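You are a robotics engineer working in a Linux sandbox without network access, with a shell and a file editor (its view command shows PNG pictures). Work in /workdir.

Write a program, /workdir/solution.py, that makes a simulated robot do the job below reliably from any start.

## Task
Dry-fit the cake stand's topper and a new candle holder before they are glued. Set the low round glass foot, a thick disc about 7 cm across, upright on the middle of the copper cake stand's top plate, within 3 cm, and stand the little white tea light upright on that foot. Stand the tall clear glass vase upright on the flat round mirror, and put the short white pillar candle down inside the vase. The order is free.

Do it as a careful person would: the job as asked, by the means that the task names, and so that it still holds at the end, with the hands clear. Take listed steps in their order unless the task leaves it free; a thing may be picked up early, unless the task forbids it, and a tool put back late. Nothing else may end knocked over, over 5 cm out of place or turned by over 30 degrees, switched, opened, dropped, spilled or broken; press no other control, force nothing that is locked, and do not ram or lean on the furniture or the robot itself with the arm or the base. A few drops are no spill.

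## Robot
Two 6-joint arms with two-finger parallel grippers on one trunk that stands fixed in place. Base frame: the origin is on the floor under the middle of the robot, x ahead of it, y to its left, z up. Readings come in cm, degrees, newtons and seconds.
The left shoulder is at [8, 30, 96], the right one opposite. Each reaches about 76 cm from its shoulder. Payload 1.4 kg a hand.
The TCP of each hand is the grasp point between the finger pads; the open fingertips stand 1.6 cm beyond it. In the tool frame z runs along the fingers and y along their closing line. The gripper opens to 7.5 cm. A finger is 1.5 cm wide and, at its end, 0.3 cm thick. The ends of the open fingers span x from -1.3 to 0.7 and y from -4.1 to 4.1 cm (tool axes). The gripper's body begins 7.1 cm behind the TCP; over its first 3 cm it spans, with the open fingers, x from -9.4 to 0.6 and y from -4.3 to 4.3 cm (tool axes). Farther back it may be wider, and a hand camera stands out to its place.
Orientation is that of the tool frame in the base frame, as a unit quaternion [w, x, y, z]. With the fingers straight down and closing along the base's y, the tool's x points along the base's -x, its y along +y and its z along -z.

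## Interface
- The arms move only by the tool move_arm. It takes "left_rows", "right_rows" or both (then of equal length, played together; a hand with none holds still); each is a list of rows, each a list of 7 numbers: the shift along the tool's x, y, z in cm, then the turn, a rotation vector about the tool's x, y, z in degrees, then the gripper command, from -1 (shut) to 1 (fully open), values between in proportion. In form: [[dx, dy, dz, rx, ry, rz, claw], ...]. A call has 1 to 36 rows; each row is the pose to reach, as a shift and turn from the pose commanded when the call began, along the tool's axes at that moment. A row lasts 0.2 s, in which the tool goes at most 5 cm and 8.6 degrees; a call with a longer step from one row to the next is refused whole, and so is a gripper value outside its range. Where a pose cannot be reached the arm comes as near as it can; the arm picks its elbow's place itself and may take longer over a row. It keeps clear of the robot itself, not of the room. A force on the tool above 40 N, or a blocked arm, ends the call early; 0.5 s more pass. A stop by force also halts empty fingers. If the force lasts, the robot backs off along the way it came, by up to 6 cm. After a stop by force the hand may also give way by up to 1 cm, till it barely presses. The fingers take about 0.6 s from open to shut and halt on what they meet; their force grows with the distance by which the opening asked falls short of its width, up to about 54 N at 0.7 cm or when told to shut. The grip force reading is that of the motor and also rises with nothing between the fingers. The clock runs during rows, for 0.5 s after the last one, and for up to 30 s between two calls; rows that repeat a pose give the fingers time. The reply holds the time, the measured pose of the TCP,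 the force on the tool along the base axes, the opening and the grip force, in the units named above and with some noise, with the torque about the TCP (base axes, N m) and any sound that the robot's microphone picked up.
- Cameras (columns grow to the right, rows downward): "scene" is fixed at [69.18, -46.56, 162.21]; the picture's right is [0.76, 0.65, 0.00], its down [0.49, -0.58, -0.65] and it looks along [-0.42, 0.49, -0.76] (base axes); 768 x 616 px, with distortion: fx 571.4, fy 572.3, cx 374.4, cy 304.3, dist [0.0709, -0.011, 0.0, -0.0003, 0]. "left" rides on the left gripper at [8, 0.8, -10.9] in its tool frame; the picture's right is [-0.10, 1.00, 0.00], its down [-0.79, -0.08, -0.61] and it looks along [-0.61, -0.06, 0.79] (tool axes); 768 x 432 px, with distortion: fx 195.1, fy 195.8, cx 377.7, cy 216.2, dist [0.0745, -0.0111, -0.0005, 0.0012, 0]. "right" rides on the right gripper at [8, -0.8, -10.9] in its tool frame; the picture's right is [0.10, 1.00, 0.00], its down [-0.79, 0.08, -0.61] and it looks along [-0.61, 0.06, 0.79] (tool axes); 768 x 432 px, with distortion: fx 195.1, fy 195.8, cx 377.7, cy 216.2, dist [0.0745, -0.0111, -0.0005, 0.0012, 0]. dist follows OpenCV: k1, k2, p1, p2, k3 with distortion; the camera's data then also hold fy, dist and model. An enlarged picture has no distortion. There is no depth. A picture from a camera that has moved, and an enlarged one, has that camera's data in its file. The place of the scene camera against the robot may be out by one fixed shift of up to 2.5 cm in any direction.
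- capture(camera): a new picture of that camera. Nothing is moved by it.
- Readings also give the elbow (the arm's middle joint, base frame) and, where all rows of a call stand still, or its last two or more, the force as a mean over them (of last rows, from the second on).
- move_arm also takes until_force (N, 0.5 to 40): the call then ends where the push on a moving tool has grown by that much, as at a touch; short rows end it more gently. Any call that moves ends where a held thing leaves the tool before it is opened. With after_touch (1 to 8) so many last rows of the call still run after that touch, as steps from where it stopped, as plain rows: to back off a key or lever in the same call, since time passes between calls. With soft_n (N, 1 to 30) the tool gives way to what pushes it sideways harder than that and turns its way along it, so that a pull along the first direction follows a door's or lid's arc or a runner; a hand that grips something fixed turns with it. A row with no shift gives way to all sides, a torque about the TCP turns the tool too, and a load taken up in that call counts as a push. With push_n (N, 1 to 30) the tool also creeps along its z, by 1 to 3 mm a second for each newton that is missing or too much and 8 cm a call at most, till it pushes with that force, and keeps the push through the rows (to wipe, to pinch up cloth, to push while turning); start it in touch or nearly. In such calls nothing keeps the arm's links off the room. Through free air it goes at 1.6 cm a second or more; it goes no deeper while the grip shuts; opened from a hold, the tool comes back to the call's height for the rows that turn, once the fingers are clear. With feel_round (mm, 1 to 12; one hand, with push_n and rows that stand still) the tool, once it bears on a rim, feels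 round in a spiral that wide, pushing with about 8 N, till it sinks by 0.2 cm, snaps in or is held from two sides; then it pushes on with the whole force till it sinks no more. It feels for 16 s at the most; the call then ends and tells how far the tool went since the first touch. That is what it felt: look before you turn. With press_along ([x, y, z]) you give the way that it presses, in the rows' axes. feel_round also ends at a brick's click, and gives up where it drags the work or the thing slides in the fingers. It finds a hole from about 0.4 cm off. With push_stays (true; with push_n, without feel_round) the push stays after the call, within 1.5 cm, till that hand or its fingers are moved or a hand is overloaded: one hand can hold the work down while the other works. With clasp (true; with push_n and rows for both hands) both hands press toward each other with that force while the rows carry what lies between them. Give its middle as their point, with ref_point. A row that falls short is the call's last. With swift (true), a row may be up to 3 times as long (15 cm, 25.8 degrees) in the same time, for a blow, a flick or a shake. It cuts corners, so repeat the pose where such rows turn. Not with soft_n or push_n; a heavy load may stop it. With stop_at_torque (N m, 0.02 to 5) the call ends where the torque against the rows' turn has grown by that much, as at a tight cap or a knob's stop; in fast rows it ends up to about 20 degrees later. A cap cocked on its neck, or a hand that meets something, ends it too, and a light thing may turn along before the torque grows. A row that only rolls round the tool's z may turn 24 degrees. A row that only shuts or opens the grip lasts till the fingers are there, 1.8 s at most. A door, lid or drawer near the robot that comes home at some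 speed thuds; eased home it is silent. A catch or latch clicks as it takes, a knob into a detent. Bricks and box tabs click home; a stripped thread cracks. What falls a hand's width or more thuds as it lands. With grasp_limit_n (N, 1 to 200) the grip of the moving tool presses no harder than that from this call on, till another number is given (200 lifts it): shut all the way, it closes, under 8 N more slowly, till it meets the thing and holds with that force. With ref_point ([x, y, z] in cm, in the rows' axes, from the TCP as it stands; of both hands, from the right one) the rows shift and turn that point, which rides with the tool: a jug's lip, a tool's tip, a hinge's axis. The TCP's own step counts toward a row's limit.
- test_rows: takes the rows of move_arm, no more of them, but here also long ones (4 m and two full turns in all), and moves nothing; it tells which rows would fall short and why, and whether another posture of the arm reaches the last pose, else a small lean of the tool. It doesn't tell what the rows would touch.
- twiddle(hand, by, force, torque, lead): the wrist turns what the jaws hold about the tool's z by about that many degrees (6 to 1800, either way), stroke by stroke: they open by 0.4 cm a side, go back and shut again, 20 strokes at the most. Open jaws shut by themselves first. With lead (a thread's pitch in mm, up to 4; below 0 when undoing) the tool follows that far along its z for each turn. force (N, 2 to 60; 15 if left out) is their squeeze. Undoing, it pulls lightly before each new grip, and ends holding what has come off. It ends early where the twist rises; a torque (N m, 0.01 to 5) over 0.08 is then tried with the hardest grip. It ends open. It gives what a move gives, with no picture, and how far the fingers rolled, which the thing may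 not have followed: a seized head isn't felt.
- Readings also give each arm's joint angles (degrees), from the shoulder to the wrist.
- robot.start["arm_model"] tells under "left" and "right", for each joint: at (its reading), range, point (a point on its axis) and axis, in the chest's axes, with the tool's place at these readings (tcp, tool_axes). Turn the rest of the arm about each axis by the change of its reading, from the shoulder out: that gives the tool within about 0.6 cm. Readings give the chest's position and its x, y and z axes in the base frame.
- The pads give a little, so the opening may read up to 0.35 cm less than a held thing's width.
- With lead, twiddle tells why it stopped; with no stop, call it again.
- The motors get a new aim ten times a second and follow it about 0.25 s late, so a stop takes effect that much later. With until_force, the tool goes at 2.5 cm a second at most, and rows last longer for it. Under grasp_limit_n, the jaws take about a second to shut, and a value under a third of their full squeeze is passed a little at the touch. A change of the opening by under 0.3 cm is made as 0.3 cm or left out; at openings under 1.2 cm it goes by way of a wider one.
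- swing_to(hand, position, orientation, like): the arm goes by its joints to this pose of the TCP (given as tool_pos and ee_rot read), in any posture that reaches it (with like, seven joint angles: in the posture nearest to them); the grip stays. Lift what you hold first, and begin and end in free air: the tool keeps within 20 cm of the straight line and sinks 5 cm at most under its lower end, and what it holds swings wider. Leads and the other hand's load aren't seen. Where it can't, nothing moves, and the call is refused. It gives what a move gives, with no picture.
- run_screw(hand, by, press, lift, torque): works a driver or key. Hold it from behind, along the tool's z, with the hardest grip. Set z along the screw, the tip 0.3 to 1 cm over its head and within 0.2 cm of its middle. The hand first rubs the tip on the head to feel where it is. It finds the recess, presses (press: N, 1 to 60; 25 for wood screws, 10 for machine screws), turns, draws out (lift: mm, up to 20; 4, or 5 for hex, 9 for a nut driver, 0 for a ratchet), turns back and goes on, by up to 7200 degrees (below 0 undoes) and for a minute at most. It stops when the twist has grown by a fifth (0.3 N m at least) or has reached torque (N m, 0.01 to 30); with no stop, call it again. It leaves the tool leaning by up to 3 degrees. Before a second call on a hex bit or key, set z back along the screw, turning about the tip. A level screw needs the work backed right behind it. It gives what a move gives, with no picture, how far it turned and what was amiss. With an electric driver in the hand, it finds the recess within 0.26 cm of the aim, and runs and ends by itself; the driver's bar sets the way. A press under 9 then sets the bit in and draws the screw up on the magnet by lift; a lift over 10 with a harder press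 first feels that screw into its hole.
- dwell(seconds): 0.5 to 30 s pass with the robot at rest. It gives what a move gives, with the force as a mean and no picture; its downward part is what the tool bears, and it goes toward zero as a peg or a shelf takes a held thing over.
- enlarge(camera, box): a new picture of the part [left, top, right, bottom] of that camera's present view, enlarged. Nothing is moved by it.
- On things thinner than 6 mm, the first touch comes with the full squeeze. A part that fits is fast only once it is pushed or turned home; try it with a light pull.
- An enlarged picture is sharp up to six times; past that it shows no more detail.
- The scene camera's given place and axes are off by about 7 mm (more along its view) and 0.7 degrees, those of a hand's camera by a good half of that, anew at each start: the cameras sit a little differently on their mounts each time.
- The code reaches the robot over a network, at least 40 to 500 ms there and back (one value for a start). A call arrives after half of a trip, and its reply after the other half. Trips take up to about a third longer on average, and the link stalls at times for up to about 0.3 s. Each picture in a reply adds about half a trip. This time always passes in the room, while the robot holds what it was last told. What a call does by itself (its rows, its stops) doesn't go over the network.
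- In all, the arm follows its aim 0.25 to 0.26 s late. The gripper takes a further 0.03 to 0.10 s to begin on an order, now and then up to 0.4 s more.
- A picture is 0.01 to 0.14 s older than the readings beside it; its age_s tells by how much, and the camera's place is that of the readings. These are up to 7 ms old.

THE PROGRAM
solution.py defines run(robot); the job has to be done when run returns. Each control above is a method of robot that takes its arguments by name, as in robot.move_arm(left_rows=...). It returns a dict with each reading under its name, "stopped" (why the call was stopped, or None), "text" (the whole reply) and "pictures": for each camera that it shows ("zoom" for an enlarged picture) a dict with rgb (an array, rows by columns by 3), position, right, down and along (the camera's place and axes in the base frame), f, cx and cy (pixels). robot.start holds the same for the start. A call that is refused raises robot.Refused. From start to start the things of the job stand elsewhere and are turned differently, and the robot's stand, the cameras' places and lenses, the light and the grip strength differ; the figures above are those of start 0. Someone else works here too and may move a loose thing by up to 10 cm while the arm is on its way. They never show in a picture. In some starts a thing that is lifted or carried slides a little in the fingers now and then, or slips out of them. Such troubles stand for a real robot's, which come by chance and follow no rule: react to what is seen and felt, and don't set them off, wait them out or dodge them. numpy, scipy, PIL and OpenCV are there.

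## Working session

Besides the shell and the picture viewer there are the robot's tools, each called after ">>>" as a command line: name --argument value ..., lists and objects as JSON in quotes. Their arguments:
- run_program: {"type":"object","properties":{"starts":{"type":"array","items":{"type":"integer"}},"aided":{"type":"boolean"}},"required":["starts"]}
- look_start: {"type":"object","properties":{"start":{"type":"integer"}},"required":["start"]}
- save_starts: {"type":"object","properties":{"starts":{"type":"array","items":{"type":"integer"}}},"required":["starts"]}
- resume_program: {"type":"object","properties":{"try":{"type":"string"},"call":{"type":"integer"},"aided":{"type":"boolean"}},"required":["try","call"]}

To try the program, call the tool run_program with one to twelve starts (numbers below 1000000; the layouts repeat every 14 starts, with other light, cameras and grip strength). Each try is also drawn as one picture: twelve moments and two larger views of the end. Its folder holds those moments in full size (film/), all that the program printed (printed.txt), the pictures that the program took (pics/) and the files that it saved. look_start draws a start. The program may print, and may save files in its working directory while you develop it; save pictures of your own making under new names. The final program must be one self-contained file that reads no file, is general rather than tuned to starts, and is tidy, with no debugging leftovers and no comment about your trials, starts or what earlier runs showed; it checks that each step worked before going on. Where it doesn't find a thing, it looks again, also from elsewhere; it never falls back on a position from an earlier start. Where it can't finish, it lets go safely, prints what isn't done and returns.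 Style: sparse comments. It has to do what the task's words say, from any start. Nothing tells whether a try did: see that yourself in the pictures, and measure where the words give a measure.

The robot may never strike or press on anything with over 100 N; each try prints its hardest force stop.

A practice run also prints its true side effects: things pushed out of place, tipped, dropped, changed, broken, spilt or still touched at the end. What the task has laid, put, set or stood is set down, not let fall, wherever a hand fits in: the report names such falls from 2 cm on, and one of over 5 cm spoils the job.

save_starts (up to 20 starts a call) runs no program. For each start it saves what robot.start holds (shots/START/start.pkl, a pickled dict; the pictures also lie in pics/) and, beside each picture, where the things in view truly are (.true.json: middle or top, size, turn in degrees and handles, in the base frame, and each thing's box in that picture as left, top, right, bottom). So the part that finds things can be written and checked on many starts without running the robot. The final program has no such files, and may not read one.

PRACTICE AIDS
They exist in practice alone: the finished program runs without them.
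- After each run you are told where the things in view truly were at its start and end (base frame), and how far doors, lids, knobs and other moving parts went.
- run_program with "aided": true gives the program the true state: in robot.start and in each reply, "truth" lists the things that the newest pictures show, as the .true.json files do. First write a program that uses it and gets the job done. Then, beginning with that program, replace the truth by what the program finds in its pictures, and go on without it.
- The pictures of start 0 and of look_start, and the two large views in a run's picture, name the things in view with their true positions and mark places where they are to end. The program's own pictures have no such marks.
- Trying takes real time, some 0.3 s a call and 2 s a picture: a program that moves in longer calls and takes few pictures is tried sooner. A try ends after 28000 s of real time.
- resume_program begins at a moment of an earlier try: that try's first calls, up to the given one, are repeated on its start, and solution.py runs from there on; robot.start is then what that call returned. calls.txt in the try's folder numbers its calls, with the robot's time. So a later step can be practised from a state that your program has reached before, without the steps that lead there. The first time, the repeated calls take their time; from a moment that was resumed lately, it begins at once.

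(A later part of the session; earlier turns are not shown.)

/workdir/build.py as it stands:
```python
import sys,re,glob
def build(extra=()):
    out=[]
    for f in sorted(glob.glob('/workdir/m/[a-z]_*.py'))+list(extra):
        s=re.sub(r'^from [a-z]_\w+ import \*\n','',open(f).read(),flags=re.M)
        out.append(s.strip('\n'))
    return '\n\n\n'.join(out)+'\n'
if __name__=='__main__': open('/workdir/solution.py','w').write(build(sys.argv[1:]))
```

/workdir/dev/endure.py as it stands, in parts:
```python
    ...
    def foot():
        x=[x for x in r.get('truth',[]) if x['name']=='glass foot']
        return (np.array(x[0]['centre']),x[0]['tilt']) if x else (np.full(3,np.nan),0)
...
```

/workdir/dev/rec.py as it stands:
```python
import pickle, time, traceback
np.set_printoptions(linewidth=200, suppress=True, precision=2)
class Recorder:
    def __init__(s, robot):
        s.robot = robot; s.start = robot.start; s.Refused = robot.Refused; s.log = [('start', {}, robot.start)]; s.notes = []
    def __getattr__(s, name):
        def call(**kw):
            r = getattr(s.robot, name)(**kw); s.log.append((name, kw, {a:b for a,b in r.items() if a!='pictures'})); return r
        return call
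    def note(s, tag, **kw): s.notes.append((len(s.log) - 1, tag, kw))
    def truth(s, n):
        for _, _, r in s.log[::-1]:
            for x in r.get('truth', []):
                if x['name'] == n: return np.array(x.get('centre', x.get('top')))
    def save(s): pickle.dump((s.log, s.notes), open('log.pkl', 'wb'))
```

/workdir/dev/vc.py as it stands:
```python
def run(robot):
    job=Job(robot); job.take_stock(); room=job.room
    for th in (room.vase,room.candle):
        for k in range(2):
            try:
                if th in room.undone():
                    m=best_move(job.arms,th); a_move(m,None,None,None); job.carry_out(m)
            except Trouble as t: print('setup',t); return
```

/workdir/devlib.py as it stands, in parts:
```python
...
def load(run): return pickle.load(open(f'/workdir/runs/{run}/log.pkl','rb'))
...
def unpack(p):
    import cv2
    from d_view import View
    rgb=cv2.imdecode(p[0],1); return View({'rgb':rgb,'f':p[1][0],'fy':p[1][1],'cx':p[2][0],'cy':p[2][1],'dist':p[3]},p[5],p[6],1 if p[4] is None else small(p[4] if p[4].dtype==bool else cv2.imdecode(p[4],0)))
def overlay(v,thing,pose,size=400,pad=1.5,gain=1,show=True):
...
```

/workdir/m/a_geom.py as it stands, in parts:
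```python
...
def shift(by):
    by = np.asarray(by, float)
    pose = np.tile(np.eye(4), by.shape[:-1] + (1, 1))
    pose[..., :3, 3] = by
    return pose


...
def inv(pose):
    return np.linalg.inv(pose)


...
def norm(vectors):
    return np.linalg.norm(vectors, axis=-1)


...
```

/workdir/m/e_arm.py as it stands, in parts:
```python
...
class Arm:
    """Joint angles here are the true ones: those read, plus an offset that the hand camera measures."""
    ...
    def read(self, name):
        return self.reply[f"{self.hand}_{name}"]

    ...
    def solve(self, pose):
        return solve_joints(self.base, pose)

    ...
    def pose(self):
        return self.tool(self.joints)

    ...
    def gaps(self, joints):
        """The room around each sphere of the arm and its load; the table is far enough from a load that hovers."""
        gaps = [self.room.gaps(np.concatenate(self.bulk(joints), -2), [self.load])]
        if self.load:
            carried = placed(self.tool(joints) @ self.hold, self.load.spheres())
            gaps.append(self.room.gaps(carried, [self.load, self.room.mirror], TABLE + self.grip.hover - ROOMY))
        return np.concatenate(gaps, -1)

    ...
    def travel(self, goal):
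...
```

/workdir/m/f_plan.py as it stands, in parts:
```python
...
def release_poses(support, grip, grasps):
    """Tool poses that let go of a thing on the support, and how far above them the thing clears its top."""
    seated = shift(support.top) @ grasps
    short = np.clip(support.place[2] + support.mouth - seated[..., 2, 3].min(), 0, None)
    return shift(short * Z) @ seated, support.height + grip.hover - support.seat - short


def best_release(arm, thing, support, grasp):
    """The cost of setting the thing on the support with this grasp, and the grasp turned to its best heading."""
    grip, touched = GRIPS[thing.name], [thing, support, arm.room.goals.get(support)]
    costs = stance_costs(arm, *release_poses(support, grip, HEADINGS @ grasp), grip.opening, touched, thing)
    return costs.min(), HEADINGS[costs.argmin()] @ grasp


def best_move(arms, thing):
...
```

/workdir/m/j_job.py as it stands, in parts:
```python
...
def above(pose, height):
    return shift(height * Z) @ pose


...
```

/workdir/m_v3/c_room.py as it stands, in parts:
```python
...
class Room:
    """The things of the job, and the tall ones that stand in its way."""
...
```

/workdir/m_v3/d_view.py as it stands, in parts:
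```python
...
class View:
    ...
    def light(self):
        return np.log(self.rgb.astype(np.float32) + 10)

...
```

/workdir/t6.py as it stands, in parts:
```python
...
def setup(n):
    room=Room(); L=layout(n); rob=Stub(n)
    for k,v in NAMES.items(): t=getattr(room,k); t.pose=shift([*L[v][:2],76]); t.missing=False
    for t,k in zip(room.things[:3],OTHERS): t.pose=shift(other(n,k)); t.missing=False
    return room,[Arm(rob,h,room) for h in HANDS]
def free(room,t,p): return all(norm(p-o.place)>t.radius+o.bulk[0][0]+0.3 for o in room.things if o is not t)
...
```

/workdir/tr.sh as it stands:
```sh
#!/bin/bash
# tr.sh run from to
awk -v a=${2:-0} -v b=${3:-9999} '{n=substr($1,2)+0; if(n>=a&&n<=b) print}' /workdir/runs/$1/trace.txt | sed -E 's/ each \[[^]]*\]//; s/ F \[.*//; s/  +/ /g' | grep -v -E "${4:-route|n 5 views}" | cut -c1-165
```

```bash
cd /workdir && cat > t30.py <<'E'
from t6 import *
def fake_send(s,aims,**o): s.rows.append(aims); s.aim=aims[-1]
Arm.send=fake_send
_rp=Arm.read_pose
Arm.read_pose=lambda s: s.aim if hasattr(s,"aim") else _rp(s)
rng=np.random.default_rng(1)
for n in range(14):
  out=[]
  for seed in range(4):
    room,arms=setup(n); th=room.vase; su=room.mirror
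    if n!=7 and seed!=1: room.foot.pose=shift(room.stand.top); room.light.pose=shift(room.foot.top)
    if seed>1:
        while True:
            a=rng.uniform(0,6.28); p=th.place+rng.uniform(5,10)*np.array([np.cos(a),np.sin(a),0])
            if free(room,th,p): th.pose=shift(p); break
    m=best_move(arms,th)
    if not m.arm: out.append('X'); continue
    arm=m.arm; arm.random=np.random.default_rng(seed); arm.rows=[]; arm.grip=m.grip; arm.opening=0
    arm.aim=above(th.pose@m.grasp,m.grip.hover+.2); arm.load=th; arm.hold=inv(m.grasp)
    c,grasp=best_release(arm,th,su,m.grasp); over=above(*release_poses(su,m.grip,grasp)); P0=arm.aim
    arm.travel(over)
    T=np.concatenate([P0[None],*arm.rows]); F=T@arm.hold; p=F[:,:3,3]
    ends=np.array([P0[:3,3]]+[r[-1,:3,3] for r in arm.rows])
    out.append('%s legs %d max %.1f z %.1f-%.1f tilt %.0f g %.1f'%(arm.hand[0],len(arm.rows),norm(np.diff(ends,axis=0)).max(),p[:,2].min()-76,p[:,2].max()-76,np.degrees(np.arccos(F[:,2,2].min())),arm.gaps(arm.solve(T)).min()))
  print(n,' | '.join(out))
E
python3 t30.py
```

```text
0 r legs 6 max 4.0 z 2.4-2.7 tilt 0 g 3.7 | r legs 6 max 4.0 z 2.4-2.7 tilt 0 g 3.7 | r legs 6 max 3.8 z 2.3-2.6 tilt 0 g 3.6 | r legs 6 max 4.0 z 2.4-3.1 tilt 0 g 3.7
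1 r legs 4 max 5.1 z 2.4-2.9 tilt 0 g 3.7 | r legs 4 max 5.1 z 2.4-2.9 tilt 0 g 3.7 | r legs 5 max 4.0 z 2.4-3.0 tilt 0 g 3.7 | r legs 5 max 3.8 z 2.4-2.8 tilt 0 g 3.7
2 r legs 5 max 3.9 z 2.2-2.4 tilt 0 g 3.5 | r legs 5 max 3.9 z 2.2-2.4 tilt 0 g 3.5 | r legs 4 max 3.8 z 2.4-2.8 tilt 0 g 3.7 | r legs 4 max 4.7 z 2.4-2.7 tilt 0 g 3.7
3 r legs 6 max 3.9 z 2.4-2.8 tilt 0 g 3.7 | r legs 6 max 3.9 z 2.4-2.8 tilt 0 g 3.7 | r legs 8 max 5.0 z 2.4-2.8 tilt 0 g 3.7 | r legs 5 max 4.0 z 2.3-2.4 tilt 0 g 3.5
4 r legs 6 max 3.7 z 2.4-2.8 tilt 0 g 3.7 | r legs 6 max 3.7 z 2.4-2.8 tilt 0 g 3.7 | r legs 8 max 4.1 z 2.4-3.8 tilt 0 g 3.7 | r legs 6 max 5.0 z 2.3-2.4 tilt 0 g 3.5
5 r legs 5 max 3.8 z 2.4-3.1 tilt 0 g 3.7 | r legs 5 max 3.8 z 2.4-3.1 tilt 0 g 3.7 | r legs 5 max 5.6 z 2.4-3.9 tilt 0 g 3.7 | r legs 4 max 5.4 z 2.4-2.8 tilt 0 g 3.7
6 r legs 6 max 4.0 z 2.4-2.7 tilt 0 g 3.7 | r legs 6 max 4.0 z 2.4-2.7 tilt 0 g 3.7 | r legs 7 max 4.0 z 2.2-2.4 tilt 0 g 3.5 | r legs 7 max 4.0 z 2.3-2.4 tilt 0 g 3.5
7 r legs 5 max 4.0 z 2.2-2.4 tilt 1 g 3.5 | r legs 5 max 4.0 z 2.2-2.4 tilt 1 g 3.5 | r legs 5 max 3.9 z 2.4-2.8 tilt 0 g 3.7 | r legs 5 max 3.7 z 2.2-2.7 tilt 1 g 3.5
8 r legs 6 max 3.8 z 2.4-3.5 tilt 0 g 3.7 | r legs 6 max 3.8 z 2.4-3.5 tilt 0 g 3.7 | r legs 7 max 4.9 z 2.4-2.9 tilt 0 g 3.7 | r legs 6 max 3.9 z 2.4-2.9 tilt 0 g 3.7
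9 r legs 7 max 3.9 z 2.4-3.0 tilt 0 g 3.7 | r legs 7 max 3.9 z 2.4-3.0 tilt 0 g 3.6 | r legs 9 max 3.9 z 2.4-3.5 tilt 0 g 3.7 | r legs 6 max 3.8 z 2.3-2.4 tilt 0 g 3.5
10 r legs 7 max 4.1 z 2.4-2.8 tilt 0 g 3.7 | r legs 7 max 4.1 z 2.4-2.8 tilt 0 g 3.7 | r legs 6 max 3.9 z 2.4-3.2 tilt 0 g 3.7 | r legs 9 max 5.3 z 2.4-2.7 tilt 0 g 3.7
11 r legs 6 max 4.0 z 2.4-2.7 tilt 0 g 3.7 | r legs 6 max 4.0 z 2.4-2.7 tilt 0 g 3.7 | r legs 5 max 5.4 z 2.4-3.0 tilt 0 g 3.7 | r legs 5 max 3.9 z 2.4-2.9 tilt 0 g 3.7
12 r legs 6 max 3.8 z 2.4-2.7 tilt 0 g 3.7 | r legs 6 max 3.8 z 2.4-2.7 tilt 0 g 3.7 | r legs 8 max 4.1 z 2.4-3.0 tilt 0 g 3.7 | r legs 8 max 5.3 z 2.4-2.9 tilt 0 g 3.7
13 r legs 4 max 3.8 z 2.4-2.9 tilt 0 g 3.7 | r legs 4 max 3.8 z 2.4-2.9 tilt 0 g 3.7 | r legs 3 max 5.2 z 2.4-2.9 tilt 0 g 3.7 | r legs 5 max 3.9 z 2.2-2.4 tilt 0 g 3.5
```

```bash
cd /workdir && python3 build.py dev/vc.py dev/rec.py dev/trace.py && python3 -c "import solution"
```

```text
(no output)
```

>>> run_program --starts '[117]' --aided true

```text
start 117: the program ran to its end; ended at 192 s after 156 calls; force stops 0; side effects: none; picture: runs/054_start117/film.png
truly, at the start (base frame, cm): glass foot middle [58.6, 10.4, 77.2], turned 44.0 degrees; cake stand's top plate top [41.9, 16.8, 97.6], turned -45.0 degrees; tea light middle [34.9, -7.8, 77.8], turned -156.0 degrees; glass foot's top top [58.6, 10.4, 78.5], turned 44.0 degrees; glass vase middle [59.4, -23.5, 85.0], turned 35.0 degrees; round mirror top [46.0, -10.6, 76.3], turned -45.0 degrees; short pillar candle middle [61.8, 0.3, 80.7], turned 42.0 degrees; cake stand middle [41.9, 16.6, 87.5], turned -45.0 degrees; loaded glue stick middle [50.2, 32.2, 77.6], slid to 0.0 (shut 0.0, open 9.6); round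 mirror middle [46.0, -10.6, 76.1], turned -45.0 degrees; glue gun middle [58.7, 35.7, 77.3], turned -9.0 degrees; glue gun trigger middle [56.8, 35.2, 77.3], turned to -0.0 degrees (shut 0.0, open 17.0); bead trim middle [45.4, 3.5, 77.2]; wire stand middle [62.9, 32.2, 77.4], turned to -0.0 degrees (shut 0.0, open 75.0); short candle holder middle [68.0, 24.4, 85.8], turned -25.0 degrees; tall candle holder middle [68.6, 33.4, 87.8], turned -5.0 degrees
truly, at the end (base frame, cm): glass foot middle [58.6, 10.4, 77.2], turned 44.0 degrees; cake stand's top plate top [41.9, 16.8, 97.6], turned -45.0 degrees; tea light middle [34.9, -7.8, 77.8], turned -156.0 degrees; glass foot's top top [58.6, 10.4, 78.5], turned 44.0 degrees; glass vase middle [45.7, -10.5, 85.3], turned 56.0 degrees; round mirror top [46.0, -10.6, 76.3], turned -45.0 degrees; short pillar candle middle [45.8, -10.3, 81.9], turned 75.0 degrees; round mirror middle [46.0, -10.6, 76.1], turned -45.0 degrees; bead trim middle [45.4, 3.5, 77.2]; cake stand middle [41.9, 16.6, 87.5], turned -45.0 degrees; gem middle [70.2, -2.4, 76.7], turned -123.0 degrees; gem middle [73.7, -5.4, 76.7], turned -81.0 degrees; gem middle [73.6, 0.9, 76.7], turned -122.0 degrees; gem tray middle [75.3, -3.9, 76.6], turned -45.0 degrees; gem middle [77.0, -8.8, 76.7], turned -38.0 degrees; gem middle [77.3, -2.1, 76.7], turned -80.0 degrees
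truly, parts that move: loaded glue stick slides from 0 (shut) to 96 (open) mm: 0 at the start, 0 to 0 on the way, 0 at the end; glue gun trigger turns from 0 (shut) to 17 (open) degrees: -0 at the start, -0 to -0 on the way, -0 at the end; wire stand turns from 0 (shut) to 75 (open) degrees: -0 at the start, -0 to -0 on the way, -0 at the end; glue gun switch slides from 0 (shut) to 6 (open) mm: 6 at the start, 6 to 6 on the way, 6 at the end
```

```bash
cd /workdir && ./tr.sh 054_start117 81 999 "n 5 views|n 75|tie" | cut -c1-150; python3 - <<'E'
import pickle
log,_=pickle.load(open('/workdir/runs/054_start117/log.pkl','rb'))
for i in range(99,120):
    n,k,r=log[i]
    if n=='move_arm':
        t=[x for x in r.get('truth',[]) if x['name']=='glass vase']
        print(i,len(k.get('right_rows',[])),r.get('time'),r.get('right_grip_width'),[(x.get('centre'),x.get('tilt')) for x in t])
E
```

```text
[82] fingers (3.4,) 3.46 0.1 moved [-0.14 0.05 -0.05] 
[82] route right gaps 11.2 2.0 2.0
[83] settle err [0.13 0.04 0.33] rot 0.5
[87] sight vase n 16 views 2 fit 0.28 [ 57.95 -23.81 76. ] true [ 59.4 -23.5 76. ] 0
[94] sight pillar candle n 15 views 2 fit 0.52 [60.69 0.01 76. ] true [61.8 0.3 76. ] 0
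[94] aim vase True [0. 0. 0.]
[95] glide err [ 0.01 -0.03 -0.43] z 96.1
[96] settle err [-0.02 0.04 -0.21] rot 0.6
[97] glide err [-0.03 -0.1 0.11] z 92.1
[97] settle err [-0.03 -0.1 0.11] rot 0.2
[98] fingers (0, 200) 0.56 51.0 moved [-0.05 0.23 -0.18] 
[99] glide err [-0.94 -0.1 -1.39] z 94.4
[100] settle err [-0.07 0.07 -0.34] rot 0.7
[100] route right gaps 3.0 3.0 3.8
[106] settle err [-0.05 0.21 0.09] rot 0.9
[110] hold vase [-0.09 -0.96 0.68] [0.26 0.35] at [ 45.28 -11.28 79.07] tilt 2.6 true [ 46.5 -10.7 78.9] 3 w 0.56
[110] sight mirror n 16 views 2 fit 0.71 [ 44.67 -10.67 76. ] true [ 46. -10.6 76. ] None
[117] sight pillar candle n 15 views 2 fit 0.57 [60.7 0.02 76. ] true [61.8 0.3 76. ] 0
[117] aim mirror True [0.02 0.03 0. ]
[118] glide err [-0.01 0.07 -0.01] z 93.1
[118] settle err [-0.01 0.07 -0.01] rot 0.8
[119] glide err [-0.01 0.06 0.25] z 92.3
[120] glide err [-0.38 -0.04 0.52] z 91.6
[121] fingers (3.4,) 3.36 0.1 moved [ 0.24 0.07 -0.24] 
[122] glide err [-0.01 -0.01 -0.15] z 97.6
[122] LETGO vase off [-0.3 0. -0. ] tilt 0
[126] sight vase n 16 views 2 fit 0.31 [ 44.31 -10.73 76.3 ] true [ 45.7 -10.6 76.3] 0
[126] MOVE pillar candle right cost 1.9 pitch 40 head -0 
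[127] fingers (7.5,) 7.5 0.1 moved [-0.07 -0.09 0.1 ] 
[127] route right gaps 1.5 1.5 2.3
[128] settle err [-0.07 0.11 -0.39] rot 0.8
[132] sight pillar candle n 16 views 2 fit 0.55 [60.68 0.04 76. ] true [61.8 0.3 76. ] 0
[132] aim pillar candle True [-0.14 0.02 0. ]
[133] glide err [-0.15 0.07 -0.48] z 87.8
[134] settle err [ 0.03 -0.04 -0.17] rot 0.2
[135] glide err [-0.14 0.02 -0.36] z 84.8
[137] settle err [-0.13 -0.02 -0.07] rot 0.1
[138] fingers (0, 200) 5.42 51.0 moved [-0.06 0.03 0.03] 
[139] glide err [-0.82 -0.56 -1.84] z 87.7
[140] settle err [ 0.02 -0.05 0.17] rot 0.3
[140] route right gaps 3.9 2.8 2.8
[142] settle err [ 0.02 -0.04 0.06] rot 0.3
[146] hold pillar candle [ 0.71 -0.7 -0.55] [0.01 0.59] at [ 45. -11.47 96.6 ] tilt 1.2 true [ 46.5 -11.1 96.6] 1 w 5.4
[146] sight vase n 16 views 2 fit 0.29 [ 44.27 -10.74 76.3 ] true [ 45.7 -10.6 76.3] 0
[146] aim vase False [-0. -0. 0.]
[147] glide err [-0.04 0.03 -0.03] z 105.1
[147] settle err [-0.04 0.03 -0.03] rot 0.3
[148] glide err [-0.05 0.09 0.02] z 100.7
[149] glide err [-0.13 0.14 0.24] z 95.0
[150] fingers (6.25,) 6.28 0.1 moved [0.47 0.24 0.29] 
[151] fingers (4.6000000000000005,) 4.58 0.0 moved [-0.01 0.03 -0.01] 
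[152] glide err [-0.02 0.03 -0.27] z 99.4
[152] LETGO pillar candle off [0.1 0.2 0. ] tilt 0
[156] sight pillar candle n 16 views 2 fit 0.35 [ 44.43 -10.43 77.2 ] true [ 45.8 -10.3 77.2] 0
99 6 122.7 0.56 [([58.1, -23.8, 86.1], 4)]
100 6 124.5 0.56 [([59.2, -23.6, 87.0], 3)]
101 3 125.8 0.56 [([57.7, -21.3, 86.8], 3)]
102 2 126.9 0.56 [([56.0, -18.4, 87.4], 3)]
103 2 127.9 0.56 [([53.5, -15.7, 87.8], 3)]
104 2 129.0 0.56 [([50.9, -13.6, 87.9], 3)]
105 3 130.2 0.56 [([47.1, -11.1, 87.8], 3)]
106 2 131.4 0.56 [([46.5, -10.7, 87.9], 3)]
118 5 137.8 0.56 [([45.8, -10.4, 86.1], 0)]
119 5 139.5 0.56 [([45.9, -10.4, 85.6], 1)]
```

```bash
cd /workdir && sed -n '/^def run/,$p' runs/051_start117/solution.py | tail -42 | cut -c1-170; awk 'NR>=120 && NR<=330' runs/051_start117/calls.txt | awk '{printf "%s:%s%s ",$1,$2,substr($4,1,1)}' | fold -w 200 | head -14
```

```text
def run(robot):
    Job(robot).work()


# moves the foot by hand to awkward places is not possible: force pushes of each kind with awkward leans instead
np.set_printoptions(linewidth=200, suppress=True, precision=1)
def run(robot):
    job=Job(robot); job.take_stock(); room=job.room; foot=room.foot; both=PUSHES['glass foot']; rng=np.random.default_rng(int(abs(foot.place[0]*1000)))
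    for th in (room.vase,room.candle):
        for k in range(3):
            try:
                if th in room.undone(): job.carry_out(best_move(job.arms,th))
            except Trouble as t: print('setup',t); job.take_stock()
    def tru(name='glass foot'):
        x=[x for x in robot.capture(camera='scene').get('truth',[]) if x['name']==name]
        return np.array(x[0]['centre']) if x else np.full(3,np.nan)
    home=room.stand.place+[16,-13,0]
    for n in range(12):
        grip=both[n%3==2]; best=None; lean=(45,45,45,30,55,30)[n%6]
        for k in range(60):
            arm=job.arms[rng.integers(2)]; heading=HEADINGS[rng.integers(36)]; way=5*heading[:3,0]
            if norm(foot.place+way-home)>5.5+k/10: continue
            grasps,costs=push_grasps(foot,grip,heading)
            L=np.degrees(np.arccos((-grasps[:,2,2]).clip(-1,1))); costs=np.where(np.isfinite(costs),(L-lean)**2/20-costs.clip(0,20)*.3+6,np.inf)
            for step in shift(np.linspace(0,way,3))@foot.pose:
                ok=np.isfinite(costs); costs[ok]+=stance_costs(arm,step@grasps[ok],grip.rise,0,[foot,room.mirror])/3
            if best is None or costs.min()<best.cost: best=Move(costs.min(),foot,arm,grip,grasps[costs.argmin()],way)
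            if k>12 and best.cost<12: break
        if best is None or not np.isfinite(best.cost): print(n,'none'); continue
        m=best; a=tru(); G=m.grasp; w=m.push/5; sides=G[:3,:3]@FINGER_SIDES.T
        s=f'{n} {m.arm.hand[0]} {"top" if grip is both[1] else "behind"} lean {np.degrees(np.arccos(min(1,-G[2,2]))):.0f} roll {np.degrees(np.arcsin(G[2,1])):.0f} over {n
        try: job.carry_out(m); t=''
        except Trouble as e:
            t=str(e); job.recover(m.arm)
        d=tru()-a; print(s,'along %.1f across %.1f'%(d@w,np.cross(w,d)[2]),t)
        if t: job.take_stock()
120:144.7c 121:145.4e 122:145.7c 123:146.0e 124:147.6m 125:151.7m 126:151.9c 127:152.4e 128:152.7c 129:152.9e 130:155.5m 131:157.4m 132:159.7m 133:161.8m 134:163.9m 135:165.6m 136:171.8m 137:171.9c 13
8:172.6e 139:172.8c 140:173.1e 141:175.3m 142:177.8m 143:180.5m 144:181.4m 145:187.6m 146:190.2m 147:191.5m 148:194.3m 149:196.0m 150:203.0m 151:204.1m 152:205.1m 153:209.8m 154:209.9c 155:210.7e 156:
210.9e 157:211.2e 158:211.4e 159:214.3m 160:214.4c 161:215.1e 162:215.4e 163:215.6e 164:215.9e 165:219.7m 166:219.9c 167:220.6e 168:220.9e 169:221.1e 170:221.3e 171:224.8m 172:225.0c 173:225.7e 174:22
5.9e 175:226.2e 176:226.4e 177:232.1m 178:236.4m 179:236.5c 180:237.2e 181:237.4e 182:237.7e 183:237.9e 184:240.5m 185:240.7c 186:241.3e 187:241.6e 188:241.8e 189:242.1e 190:245.5m 191:245.7c 192:246.
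3e 193:246.6e 194:246.8e 195:247.1e 196:249.6m 197:249.8c 198:250.4e 199:250.7e 200:251.0e 201:251.2e 202:257.5m 203:257.6c 204:257.9e 205:258.1e 206:258.4e 207:258.6e 208:258.9e 209:259.1e 210:265.3m
 211:272.1m 212:272.3c 213:272.9e 214:273.1c 215:273.4e 216:275.9m 217:276.8m 218:279.0m 219:280.7m 220:282.4m 221:284.1m 222:286.2m 223:288.1m 224:294.0m 225:295.7m 226:295.9c 227:296.5e 228:296.8c 2
29:297.0e 230:299.4m 231:301.7m 232:304.4m 233:305.3m 234:311.3m 235:312.1m 236:313.8m 237:315.5m 238:318.0m 239:319.6m 240:322.1m 241:328.7m 242:329.8m 243:330.8m 244:335.5m 245:335.7c 246:336.4e 247
:336.7e 248:336.9e 249:337.2e 250:340.1m 251:340.2c 252:340.9e 253:341.1e 254:341.4e 255:341.6e 256:345.3m 257:345.4c 258:346.2e 259:346.4e 260:346.7e 261:346.9e 262:350.3m 263:350.5c 264:351.2e 265:3
51.4e 266:351.7e 267:352.0e 268:358.0m 269:362.3m 270:362.4c 271:363.1e 272:363.3e 273:363.6e 274:363.8e 275:366.5m 276:366.6c 277:367.3e 278:367.5e 279:367.8e 280:368.0e 281:371.5m 282:371.6c 283:372
.4e 284:372.6e 285:372.9e 286:373.1e 287:376.0m 288:376.1c 289:376.9e 290:377.1e 291:377.3e 292:377.6e 293:384.1m 294:384.2c 295:384.5e 296:384.8e 297:385.0e 298:385.2e 299:385.5e 300:385.8e 301:392.0
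m 302:399.4m 303:399.6c 304:400.2e 305:400.4c 306:400.7e 307:402.9m 308:405.2m 309:407.0m 310:409.4m 311:411.3m 312:417.8m 313:417.9c 314:418.5e 315:418.8c 316:419.1e 317:421.5m 318:422.4m 319:424.8m 
320:427.5m 321:428.8m 322:430.1m 323:432.7m 324:432.9c 325:433.5e 326:433.8c 327:434.0e 328:434.5c 329:435.9m 330:441.9m 
```

View /workdir/runs/051_start117/film/03_188s.png

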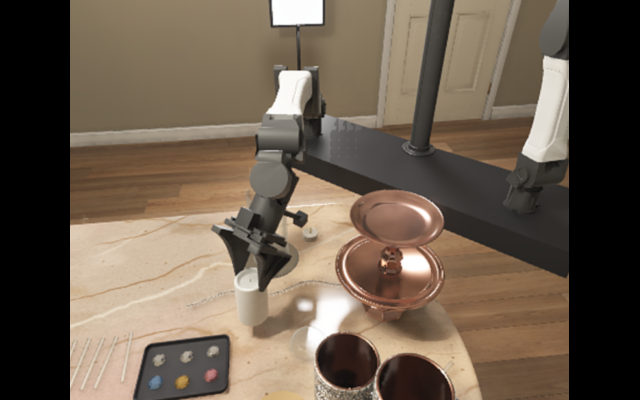

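```bash
cd /workdir && cat > solution.py <<'E'
def run(robot):
    s=robot.start
    print({k:v for k,v in s.items() if k.startswith('right')})
    r=robot.capture(camera='right')
    for x in r.get('truth',[]):
        if x['name'] in('glass vase','short pillar candle'): print(x)
    robot.enlarge(camera='scene',box=[200,200,460,420])
E
```

```text
(no output)
```

>>> resume_program --try "051_start117" --call 143 --aided true

```text
start 117: the program ran to its end; ended at 181 s after 2 calls; force stops 0; side effects: pillar is still touched; picture: runs/055_start117/film.png
truly, at the start (base frame, cm): glass foot middle [58.6, 10.4, 77.2], turned 44.0 degrees; cake stand's top plate top [41.9, 16.8, 97.6], turned -45.0 degrees; tea light middle [34.9, -7.8, 77.8], turned -156.0 degrees; glass foot's top top [58.6, 10.4, 78.5], turned 44.0 degrees; glass vase middle [59.4, -23.5, 85.0], turned 35.0 degrees; round mirror top [46.0, -10.6, 76.3], turned -45.0 degrees; short pillar candle middle [61.8, 0.3, 80.7], turned 42.0 degrees; cake stand middle [41.9, 16.6, 87.5], turned -45.0 degrees; loaded glue stick middle [50.2, 32.2, 77.6], slid to 0.0 (shut 0.0, open 9.6); round mirror middle [46.0, -10.6, 76.1], turned -45.0 degrees; glue gun middle [58.7, 35.7, 77.3], turned -9.0 degrees; glue gun trigger middle [56.8, 35.2, 77.3], turned to -0.0 degrees (shut 0.0, open 17.0); bead trim middle [45.4, 3.5, 77.2]; wire stand middle [62.9, 32.2, 77.4], turned to -0.0 degrees (shut 0.0, open 75.0); short candle holder middle [68.0, 24.4, 85.8], turned -25.0 degrees; tall candle holder middle [68.6, 33.4, 87.8], turned -5.0 degrees
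truly, at the end (base frame, cm): glass foot middle [58.6, 10.4, 77.2], turned 44.0 degrees; cake stand's top plate top [41.9, 16.8, 97.6], turned -45.0 degrees; tea light middle [34.9, -7.8, 77.8], turned -156.0 degrees; glass foot's top top [58.6, 10.4, 78.5], turned 44.0 degrees; glass vase middle [45.7, -10.8, 85.3], turned 56.0 degrees; round mirror top [46.0, -10.6, 76.3], turned -45.0 degrees; short pillar candle middle [46.6, -11.5, 101.9], turned 74.0 degrees; round mirror middle [46.0, -10.6, 76.1], turned -45.0 degrees; bead trim middle [45.4, 3.5, 77.2]; cake stand middle [41.9, 16.6, 87.5], turned -45.0 degrees; gem middle [70.2, -2.4, 76.7], turned -123.0 degrees; gem middle [73.7, -5.4, 76.7], turned -81.0 degrees; gem middle [73.6, 0.9, 76.7], turned -122.0 degrees; gem tray middle [75.3, -3.9, 76.6], turned -45.0 degrees; gem middle [77.0, -8.8, 76.7], turned -38.0 degrees; loaded glue stick middle [50.2, 32.2, 77.6], slid to 0.0 (shut 0.0, open 9.6)
truly, parts that move: loaded glue stick slides from 0 (shut) to 96 (open) mm: 0 at the start, 0 to 0 on the way, 0 at the end; glue gun trigger turns from 0 (shut) to 17 (open) degrees: -0 at the start, -0 to -0 on the way, -0 at the end; wire stand turns from 0 (shut) to 75 (open) degrees: -0 at the start, -0 to -0 on the way, -0 at the end
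{'right_tool_pos': [45.67, -10.85, 108.35], 'right_ee_rot': [0.408, -0.261, 0.871, 0.083], 'right_wrist_force': [-4.6, -1.2, -5.4], 'right_ft_torque': [0.0, -0.08, 0.0], 'right_grip_width': 5.4, 'right_grip_force': 48.8, 'right_joint angles': [25.8, 4.4, 0.0, 87.8, 38.6, 88.2, -6.7], 'right_elbow': [9.59, -28.3, 122.32], "right joints allow a turn about the tool's z of": [120.0, -110.0]}
{'name': 'glass vase', 'centre': [45.7, -10.8, 85.3], 'size': [8.2, 8.2, 18.0], 'yaw': 56.0, 'tilt': 0, 'foot_top_z': [76.3, 94.3]}
{'name': 'short pillar candle', 'centre': [46.6, -11.5, 101.9], 'size': [5.8, 5.8, 9.4], 'yaw': 74.0, 'tilt': 3, 'foot_top_z': [97.0, 106.8]}
```

>>> resume_program --try "051_start117" --call 141 --aided true

```text
start 117: the program ran to its end; ended at 176 s after 2 calls; force stops 0; side effects: pillar is still touched; picture: runs/056_start117/film.png
truly, at the start (base frame, cm): glass foot middle [58.6, 10.4, 77.2], turned 44.0 degrees; cake stand's top plate top [41.9, 16.8, 97.6], turned -45.0 degrees; tea light middle [34.9, -7.8, 77.8], turned -156.0 degrees; glass foot's top top [58.6, 10.4, 78.5], turned 44.0 degrees; glass vase middle [59.4, -23.5, 85.0], turned 35.0 degrees; round mirror top [46.0, -10.6, 76.3], turned -45.0 degrees; short pillar candle middle [61.8, 0.3, 80.7], turned 42.0 degrees; cake stand middle [41.9, 16.6, 87.5], turned -45.0 degrees; loaded glue stick middle [50.2, 32.2, 77.6], slid to 0.0 (shut 0.0, open 9.6); round mirror middle [46.0, -10.6, 76.1], turned -45.0 degrees; glue gun middle [58.7, 35.7, 77.3], turned -9.0 degrees; glue gun trigger middle [56.8, 35.2, 77.3], turned to -0.0 degrees (shut 0.0, open 17.0); bead trim middle [45.4, 3.5, 77.2]; wire stand middle [62.9, 32.2, 77.4], turned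 to -0.0 degrees (shut 0.0, open 75.0); short candle holder middle [68.0, 24.4, 85.8], turned -25.0 degrees; tall candle holder middle [68.6, 33.4, 87.8], turned -5.0 degrees
truly, at the end (base frame, cm): glass foot middle [58.6, 10.4, 77.2], turned 44.0 degrees; cake stand's top plate top [41.9, 16.8, 97.6], turned -45.0 degrees; tea light middle [34.9, -7.8, 77.8], turned -156.0 degrees; glass foot's top top [58.6, 10.4, 78.5], turned 44.0 degrees; glass vase middle [45.7, -10.7, 85.3], turned 55.0 degrees; round mirror top [46.0, -10.6, 76.3], turned -45.0 degrees; short pillar candle middle [46.7, -11.6, 100.6], turned 74.0 degrees; round mirror middle [46.0, -10.6, 76.1], turned -45.0 degrees; bead trim middle [45.4, 3.5, 77.2]; cake stand middle [41.9, 16.6, 87.5], turned -45.0 degrees; gem middle [70.2, -2.4, 76.7], turned -123.0 degrees; gem middle [73.7, -5.4, 76.7], turned -81.0 degrees; gem middle [73.6, 0.9, 76.7], turned -122.0 degrees; gem tray middle [75.3, -3.9, 76.6], turned -45.0 degrees; gem middle [77.0, -8.8, 76.7], turned -38.0 degrees; gem middle [77.3, -2.1, 76.7], turned -80.0 degrees
truly, parts that move: loaded glue stick slides from 0 (shut) to 96 (open) mm: 0 at the start, 0 to 0 on the way, 0 at the end; glue gun trigger turns from 0 (shut) to 17 (open) degrees: -0 at the start, -0 to -0 on the way, -0 at the end; wire stand turns from 0 (shut) to 75 (open) degrees: -0 at the start, -0 to -0 on the way, -0 at the end
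{'right_tool_pos': [45.75, -10.79, 107.17], 'right_ee_rot': [0.402, -0.262, 0.874, 0.081], 'right_wrist_force': [2.9, 2.2, 0.2], 'right_ft_torque': [-0.03, 0.04, -0.03], 'right_grip_width': 5.4, 'right_grip_force': 48.8, 'right_joint angles': [25.8, 4.7, 0.0, 89.8, 37.1, 88.3, -6.8], 'right_elbow': [9.69, -28.2, 122.32], "right joints allow a turn about the tool's z of": [130.0, -110.0]}
{'name': 'glass vase', 'centre': [45.7, -10.7, 85.3], 'size': [8.2, 8.2, 18.0], 'yaw': 55.0, 'tilt': 0, 'foot_top_z': [76.3, 94.3]}
{'name': 'short pillar candle', 'centre': [46.7, -11.6, 100.6], 'size': [5.8, 5.8, 9.4], 'yaw': 74.0, 'tilt': 2, 'foot_top_z': [95.8, 105.5]}
```

>>> resume_program --try "051_start117" --call 140 --aided true

```text
start 117: the program ran to its end; ended at 174 s after 2 calls; force stops 0; side effects: pillar is still touched; picture: runs/057_start117/film.png
truly, at the start (base frame, cm): glass foot middle [58.6, 10.4, 77.2], turned 44.0 degrees; cake stand's top plate top [41.9, 16.8, 97.6], turned -45.0 degrees; tea light middle [34.9, -7.8, 77.8], turned -156.0 degrees; glass foot's top top [58.6, 10.4, 78.5], turned 44.0 degrees; glass vase middle [59.4, -23.5, 85.0], turned 35.0 degrees; round mirror top [46.0, -10.6, 76.3], turned -45.0 degrees; short pillar candle middle [61.8, 0.3, 80.7], turned 42.0 degrees; cake stand middle [41.9, 16.6, 87.5], turned -45.0 degrees; loaded glue stick middle [50.2, 32.2, 77.6], slid to 0.0 (shut 0.0, open 9.6); round mirror middle [46.0, -10.6, 76.1], turned -45.0 degrees; glue gun middle [58.7, 35.7, 77.3], turned -9.0 degrees; glue gun trigger middle [56.8, 35.2, 77.3], turned to -0.0 degrees (shut 0.0, open 17.0); bead trim middle [45.4, 3.5, 77.2]; wire stand middle [62.9, 32.2, 77.4], turned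 to -0.0 degrees (shut 0.0, open 75.0); short candle holder middle [68.0, 24.4, 85.8], turned -25.0 degrees; tall candle holder middle [68.6, 33.4, 87.8], turned -5.0 degrees
truly, at the end (base frame, cm): glass foot middle [58.6, 10.4, 77.2], turned 44.0 degrees; cake stand's top plate top [41.9, 16.8, 97.6], turned -45.0 degrees; tea light middle [34.9, -7.8, 77.8], turned -156.0 degrees; glass foot's top top [58.6, 10.4, 78.5], turned 44.0 degrees; glass vase middle [45.7, -10.7, 85.3], turned 55.0 degrees; round mirror top [46.0, -10.6, 76.3], turned -45.0 degrees; short pillar candle middle [46.5, -11.6, 101.4], turned 73.0 degrees; round mirror middle [46.0, -10.6, 76.1], turned -45.0 degrees; bead trim middle [45.4, 3.5, 77.2]; cake stand middle [41.9, 16.6, 87.5], turned -45.0 degrees; gem middle [70.2, -2.4, 76.7], turned -123.0 degrees; gem middle [73.7, -5.4, 76.7], turned -81.0 degrees; gem middle [73.6, 0.9, 76.7], turned -122.0 degrees; gem tray middle [75.3, -3.9, 76.6], turned -45.0 degrees; gem middle [77.0, -8.8, 76.7], turned -38.0 degrees; loaded glue stick middle [50.2, 32.2, 77.6], slid to 0.0 (shut 0.0, open 9.6)
truly, parts that move: loaded glue stick slides from 0 (shut) to 96 (open) mm: 0 at the start, 0 to 0 on the way, 0 at the end; glue gun trigger turns from 0 (shut) to 17 (open) degrees: -0 at the start, -0 to -0 on the way, -0 at the end; wire stand turns from 0 (shut) to 75 (open) degrees: -0 at the start, -0 to -0 on the way, -0 at the end
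{'right_tool_pos': [45.85, -10.93, 107.9], 'right_ee_rot': [0.389, -0.26, 0.88, 0.08], 'right_wrist_force': [2.4, 2.5, 0.0], 'right_ft_torque': [-0.02, 0.02, -0.06], 'right_grip_width': 5.4, 'right_grip_force': 48.8, 'right_joint angles': [25.6, 6.5, 0.0, 85.1, 41.6, 88.2, -6.6], 'right_elbow': [10.49, -27.8, 122.22]}
{'name': 'glass vase', 'centre': [45.7, -10.7, 85.3], 'size': [8.2, 8.2, 18.0], 'yaw': 55.0, 'tilt': 0, 'foot_top_z': [76.3, 94.3]}
{'name': 'short pillar candle', 'centre': [46.5, -11.6, 101.4], 'size': [5.8, 5.8, 9.4], 'yaw': 73.0, 'tilt': 1, 'foot_top_z': [96.7, 106.2]}
```

```bash
cd /workdir && python3 - <<'E'
s=open('runs/051_start117/solution.py').read()
s=s[:s.index('# moves the foot by hand')]
open('solution.py','w').write(s+open('dev/vc.py').read()+'\n'+open('dev/rec.py').read()+'\n'+open('dev/trace.py').read())
E
python3 -c "import solution"
```

```text
(no output)
```

>>> run_program --starts '[117]' --aided true

```text
start 117: the program ran to its end; ended at 194 s after 154 calls; force stops 0; side effects: none; picture: runs/058_start117/film.png
truly, at the start (base frame, cm): glass foot middle [58.6, 10.4, 77.2], turned 44.0 degrees; cake stand's top plate top [41.9, 16.8, 97.6], turned -45.0 degrees; tea light middle [34.9, -7.8, 77.8], turned -156.0 degrees; glass foot's top top [58.6, 10.4, 78.5], turned 44.0 degrees; glass vase middle [59.4, -23.5, 85.0], turned 35.0 degrees; round mirror top [46.0, -10.6, 76.3], turned -45.0 degrees; short pillar candle middle [61.8, 0.3, 80.7], turned 42.0 degrees; cake stand middle [41.9, 16.6, 87.5], turned -45.0 degrees; loaded glue stick middle [50.2, 32.2, 77.6], slid to 0.0 (shut 0.0, open 9.6); round mirror middle [46.0, -10.6, 76.1], turned -45.0 degrees; glue gun middle [58.7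, 35.7, 77.3], turned -9.0 degrees; glue gun trigger middle [56.8, 35.2, 77.3], turned to -0.0 degrees (shut 0.0, open 17.0); bead trim middle [45.4, 3.5, 77.2]; wire stand middle [62.9, 32.2, 77.4], turned to -0.0 degrees (shut 0.0, open 75.0); short candle holder middle [68.0, 24.4, 85.8], turned -25.0 degrees; tall candle holder middle [68.6, 33.4, 87.8], turned -5.0 degrees
truly, at the end (base frame, cm): glass foot middle [58.6, 10.4, 77.2], turned 44.0 degrees; cake stand's top plate top [41.9, 16.8, 97.6], turned -45.0 degrees; tea light middle [34.9, -7.8, 77.8], turned -156.0 degrees; glass foot's top top [58.6, 10.4, 78.5], turned 44.0 degrees; glass vase middle [46.2, -10.5, 85.3], turned 51.0 degrees; round mirror top [46.0, -10.6, 76.3], turned -45.0 degrees; short pillar candle middle [45.8, -10.7, 81.9], turned -9.0 degrees; round mirror middle [46.0, -10.6, 76.1], turned -45.0 degrees; bead trim middle [45.4, 3.5, 77.2]; cake stand middle [41.9, 16.6, 87.5], turned -45.0 degrees; gem middle [70.2, -2.4, 76.7], turned -123.0 degrees; gem middle [73.7, -5.4, 76.7], turned -81.0 degrees; gem middle [73.6, 0.9, 76.7], turned -122.0 degrees; gem tray middle [75.3, -3.9, 76.6], turned -45.0 degrees; gem middle [77.0, -8.8, 76.7], turned -38.0 degrees; gem middle [77.3, -2.1, 76.7], turned -80.0 degrees
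truly, parts that move: loaded glue stick slides from 0 (shut) to 96 (open) mm: 0 at the start, 0 to 0 on the way, 0 at the end; glue gun trigger turns from 0 (shut) to 17 (open) degrees: -0 at the start, -0 to -0 on the way, -0 at the end; wire stand turns from 0 (shut) to 75 (open) degrees: -0 at the start, -0 to -0 on the way, -0 at the end; glue gun switch slides from 0 (shut) to 6 (open) mm: 6 at the start, 6 to 6 on the way, 6 at the end
```

```bash
cd /workdir && python3 build.py && sed -n '40,80p' devlib.py && grep -h -H -E "hold pillar|aim vase|LETGO pillar" runs/0[3-5]*/trace.txt | sed -E 's/runs.//; s/.trace.txt//; s/  +/ /g' | cut -c1-150 | grep -v "aim vase True" | tail -50
```

```text
    c['hv']={k:mkview(*v[0]) for k,v in c['hover'].items()}
    c['T']={k:np.r_[c['truth'][v][:2],76] for k,v in NAMES.items()}
    for k in OTHERS: c['T'][k]=other(n,k)
    return c
def crop(v,p,name,size=300,lines=(),gain=1,pad=1.5):
    import cv2
    from a_geom import grid
    r,h=SIZE[name]; P=v.project(p+grid([-1,1],[-1,1],[0,1]).reshape(-1,3)*[r+pad,r+pad,h]); m=(P.min(0)+P.max(0))/2; s=size/min(3000,(P.max(0)-P.min(0)).max())
    M=np.c_[np.eye(2)*s,size/2-m*s]; im=cv2.warpAffine(v.rgb[...,::-1],M,(size,size),flags=cv2.INTER_CUBIC)
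    if gain!=1:
        med=np.median(im.reshape(-1,3),0); im=np.clip((im-med)*gain+150,0,255).astype(np.uint8)
    for L in lines:
        for q in v.project(L)*s+M[:,2]: cv2.circle(im,tuple(np.clip(q*16,-1e5,1e5).astype(int)),12,(0,200,0),-1,cv2.LINE_AA,4)
    return im
def things():
    from c_room import Thing
    return dict(stand=Thing('cake stand',[(4.4,0,21),(10.2,9.5,11.4),(8.1,21,22.9)],[(-.3,[(7.9,22.9)]),(-.3,[(9.7,11.2)])],21.6),
     mirror=Thing('round mirror',[(6.35,0,.3)],[(1,[(6.35,.3)])],.3),
     foot=Thing('glass foot',[(3.6,0,1.7),(2.2,1.7,2.45)],[(1,[(3.6,.25),(2.95,1.8),(2.1,2.5)]),(0,[(3.62,.06)])],2.45),
     light=Thing('tea light',[(1.9,0,1.7),(.5,1.7,3.6)],[(.5,[(1.9,.2),(1.9,1.8)]),(1,[(1.9,1.8)]),(.5,[(1.6,1.8)])]),
     vase=Thing('glass vase',[(4.1,0,18)],[(1,[(4.1,.1),(4.1,18)]),(.5,[(3.7,.7)]),(0,[(4,18)])],.9),
     candle=Thing('short pillar candle',[(2.9,0,9.4)],[(1,[(2.9,.2),(2.9,9.1)]),(1,[(2.88,9.1)]),(.5,[(1.95,8.7)])]),
     short=Thing('short holder',[(4.4,0,19.7)],[(-1,[(3.95,19.6)]),(.5,[(4.25,8.9),(4.25,19.5)])]),
     tall=Thing('tall holder',[(4.4,0,23.7)],[(-1,[(3.95,23.6)]),(.5,[(4.25,12.9),(4.25,23.5)])]),
     spool=Thing('spool',[(4.8,0,5.9)],[(-.5,[(4.7,5.8)]),(-.5,[(1.25,5.8)]),(.5,[(4.75,.1)])]))
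def gauged(n,p):
    x=pickle.load(open('/workdir/cache/gauge.pkl','rb'))[n]
    return np.r_[(p[:2]-[45,0])@np.array([[1,x[2]],[-x[2],1]])+[45,0]+x[:2],76]
OTHERS=dict(short='short candle holder',tall='tall candle holder',spool='ribbon spool')
SIZE.update(short=(4.3,19.6),tall=(4.3,23.6),spool=(4.7,5.8))
def other(n,name):
    L=layout(n); L0=layout(0)
    return np.r_[(L0[OTHERS[name]]-L0['round mirror']+L['round mirror'])[:2],76]
def unpack(p):
    import cv2
    from d_view import View
    rgb=cv2.imdecode(p[0],1); return View({'rgb':rgb,'f':p[1][0],'fy':p[1][1],'cx':p[2][0],'cy':p[2][1],'dist':p[3]},p[5],p[6],1 if p[4] is None else small(p[4] if p[4].dtype==bool else cv2.imdecode(p[4],0)))
def overlay(v,thing,pose,size=400,pad=1.5,gain=1,show=True):
    import cv2
    from h_find import strokes,grid,apply
    r=thing.radius+pad; P=v.project(apply(pose,grid([-r,r],[-r,r],[0,thing.height]).reshape(-1,3))).clip(0,v.size); m=(P.min(0)+P.max(0))/2; s=size/max(10,(P.max(0)-P.min(0)).max())
038_start103:[308] hold pillar candle [-0.42 -0.43 -1.5 ] [0.43 0.33] at [ 44.7 -11.91 95.97] tilt 2.0 true [ 45.9 -11.4 95.9] 3 w 5.38
038_start103:[315] LETGO pillar candle off [ 0.3 -0.2 0. ] tilt 0
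038_start7:[352] hold pillar candle [ 0.69 -0.5 -0.17] [0.4 0.24] at [50.12 0.17 96.74] tilt 0.2 true [49.7 -0.5 96.6] 3 w 5.35
038_start7:[358] LETGO pillar candle off [-0.6 0.3 0. ] tilt 0
041_start2:[362] hold pillar candle [ 0.02 0.05 -0.3 ] [0.37 0.39] at [42.84 -8. 96.68] tilt 2.7 true [64.3 -7.7 76. ] 0 w 5.39
041_start2:[369] LETGO pillar candle off [22.2 -0.3 -1.2] tilt 0
041_start7:[243] hold pillar candle [-0.88 0.13 -0.9 ] [0.33 0.34] at [48.82 1.35 96.03] tilt 6.3 true [48.9 0.1 96.1] 6 w 5.41
041_start7:[243] aim vase False [0. 0. 0.]
041_start7:[250] LETGO pillar candle off [-0.2 -0.6 0. ] tilt 0
047_start112:[601] hold pillar candle [ 0.17 0.26 -0.11] [0.31 0.53] at [43.23 -7.15 96.87] tilt 1.2 true None None w 5.37
047_start113:[226] hold pillar candle [-0.14 -0.12 -0.28] [0.33 0.34] at [42.45 -8.52 96.5 ] tilt 2.5 true None None w 5.35
047_start114:[276] hold pillar candle [ 0.32 0.27 -0.16] [0.21 0.46] at [42.67 -8.01 96.88] tilt 1.1 true None None w 5.36
047_start116:[204] hold pillar candle [ 0.12 0.21 -0.01] [0.32 0.51] at [ 38.49 -10.96 97.33] tilt 1.9 true None None w 5.41
047_start117:[226] hold pillar candle [ 0.08 -0.02 -0.65] [0.42 0.59] at [ 43.72 -10.74 96.22] tilt 2.7 true None None w 5.4
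047_start118:[480] hold pillar candle [ 0.11 -0.5 -0.37] [0.45 0.48] at [43.18 -6.19 96.42] tilt 2.1 true None None w 5.4
054_start117:[146] hold pillar candle [ 0.71 -0.7 -0.55] [0.01 0.59] at [ 45. -11.47 96.6 ] tilt 1.2 true [ 46.5 -11.1 96.6] 1 w 5.4
054_start117:[146] aim vase False [-0. -0. 0.]
054_start117:[152] LETGO pillar candle off [0.1 0.2 0. ] tilt 0
058_start117:[144] hold pillar candle [ 0.07 -0.09 -0.02] [0.42 0.59] at [ 44.41 -10.47 96.85] tilt 1.4 true [ 45.7 -10.5 96.8] 1 w 5.42
058_start117:[150] LETGO pillar candle off [-0.4 -0.2 0. ] tilt 0
```

```bash
cd /workdir && sed -n '80,90p' devlib.py && python3 - <<'E'
from devlib import *
from j_job import *
log,notes=load('054_start117'); room=Room()
for i,tag,kw in notes:
    if tag=='hold' and kw['thing']=='pillar candle':
        vs=[unpack(p) for p in kw['views']]; P=kw['tool']@kw['after']
        ims=[cv2.resize(vs[0].rgb[...,::-1],(711,400))]+[overlay(v,room.candle,P) for v in vs]
        cv2.imwrite('v/h.png',np.hstack(ims))
E
```

```text
    r=thing.radius+pad; P=v.project(apply(pose,grid([-r,r],[-r,r],[0,thing.height]).reshape(-1,3))).clip(0,v.size); m=(P.min(0)+P.max(0))/2; s=size/max(10,(P.max(0)-P.min(0)).max())
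    M=np.c_[np.eye(2)*s,size/2-m*s]; im=cv2.warpAffine(v.rgb[...,::-1],M,(size,size),flags=cv2.INTER_CUBIC)
    if gain!=1:
        med=np.median(im.reshape(-1,3),0); im=np.clip((im-med)*gain+150,0,255).astype(np.uint8)
    if show:
        L=strokes(thing.outline,pose[None],v.eye,12)[0][0]
        for q,ok in zip(v.project(L)*s+M[:,2],v.shows(L)): cv2.circle(im,tuple(np.clip(q*16,-1e5,1e5).astype(int)),16,(0,200,0) if ok else (0,0,255),-1,cv2.LINE_AA,4)
    return im

def small(m):
    import cv2
```

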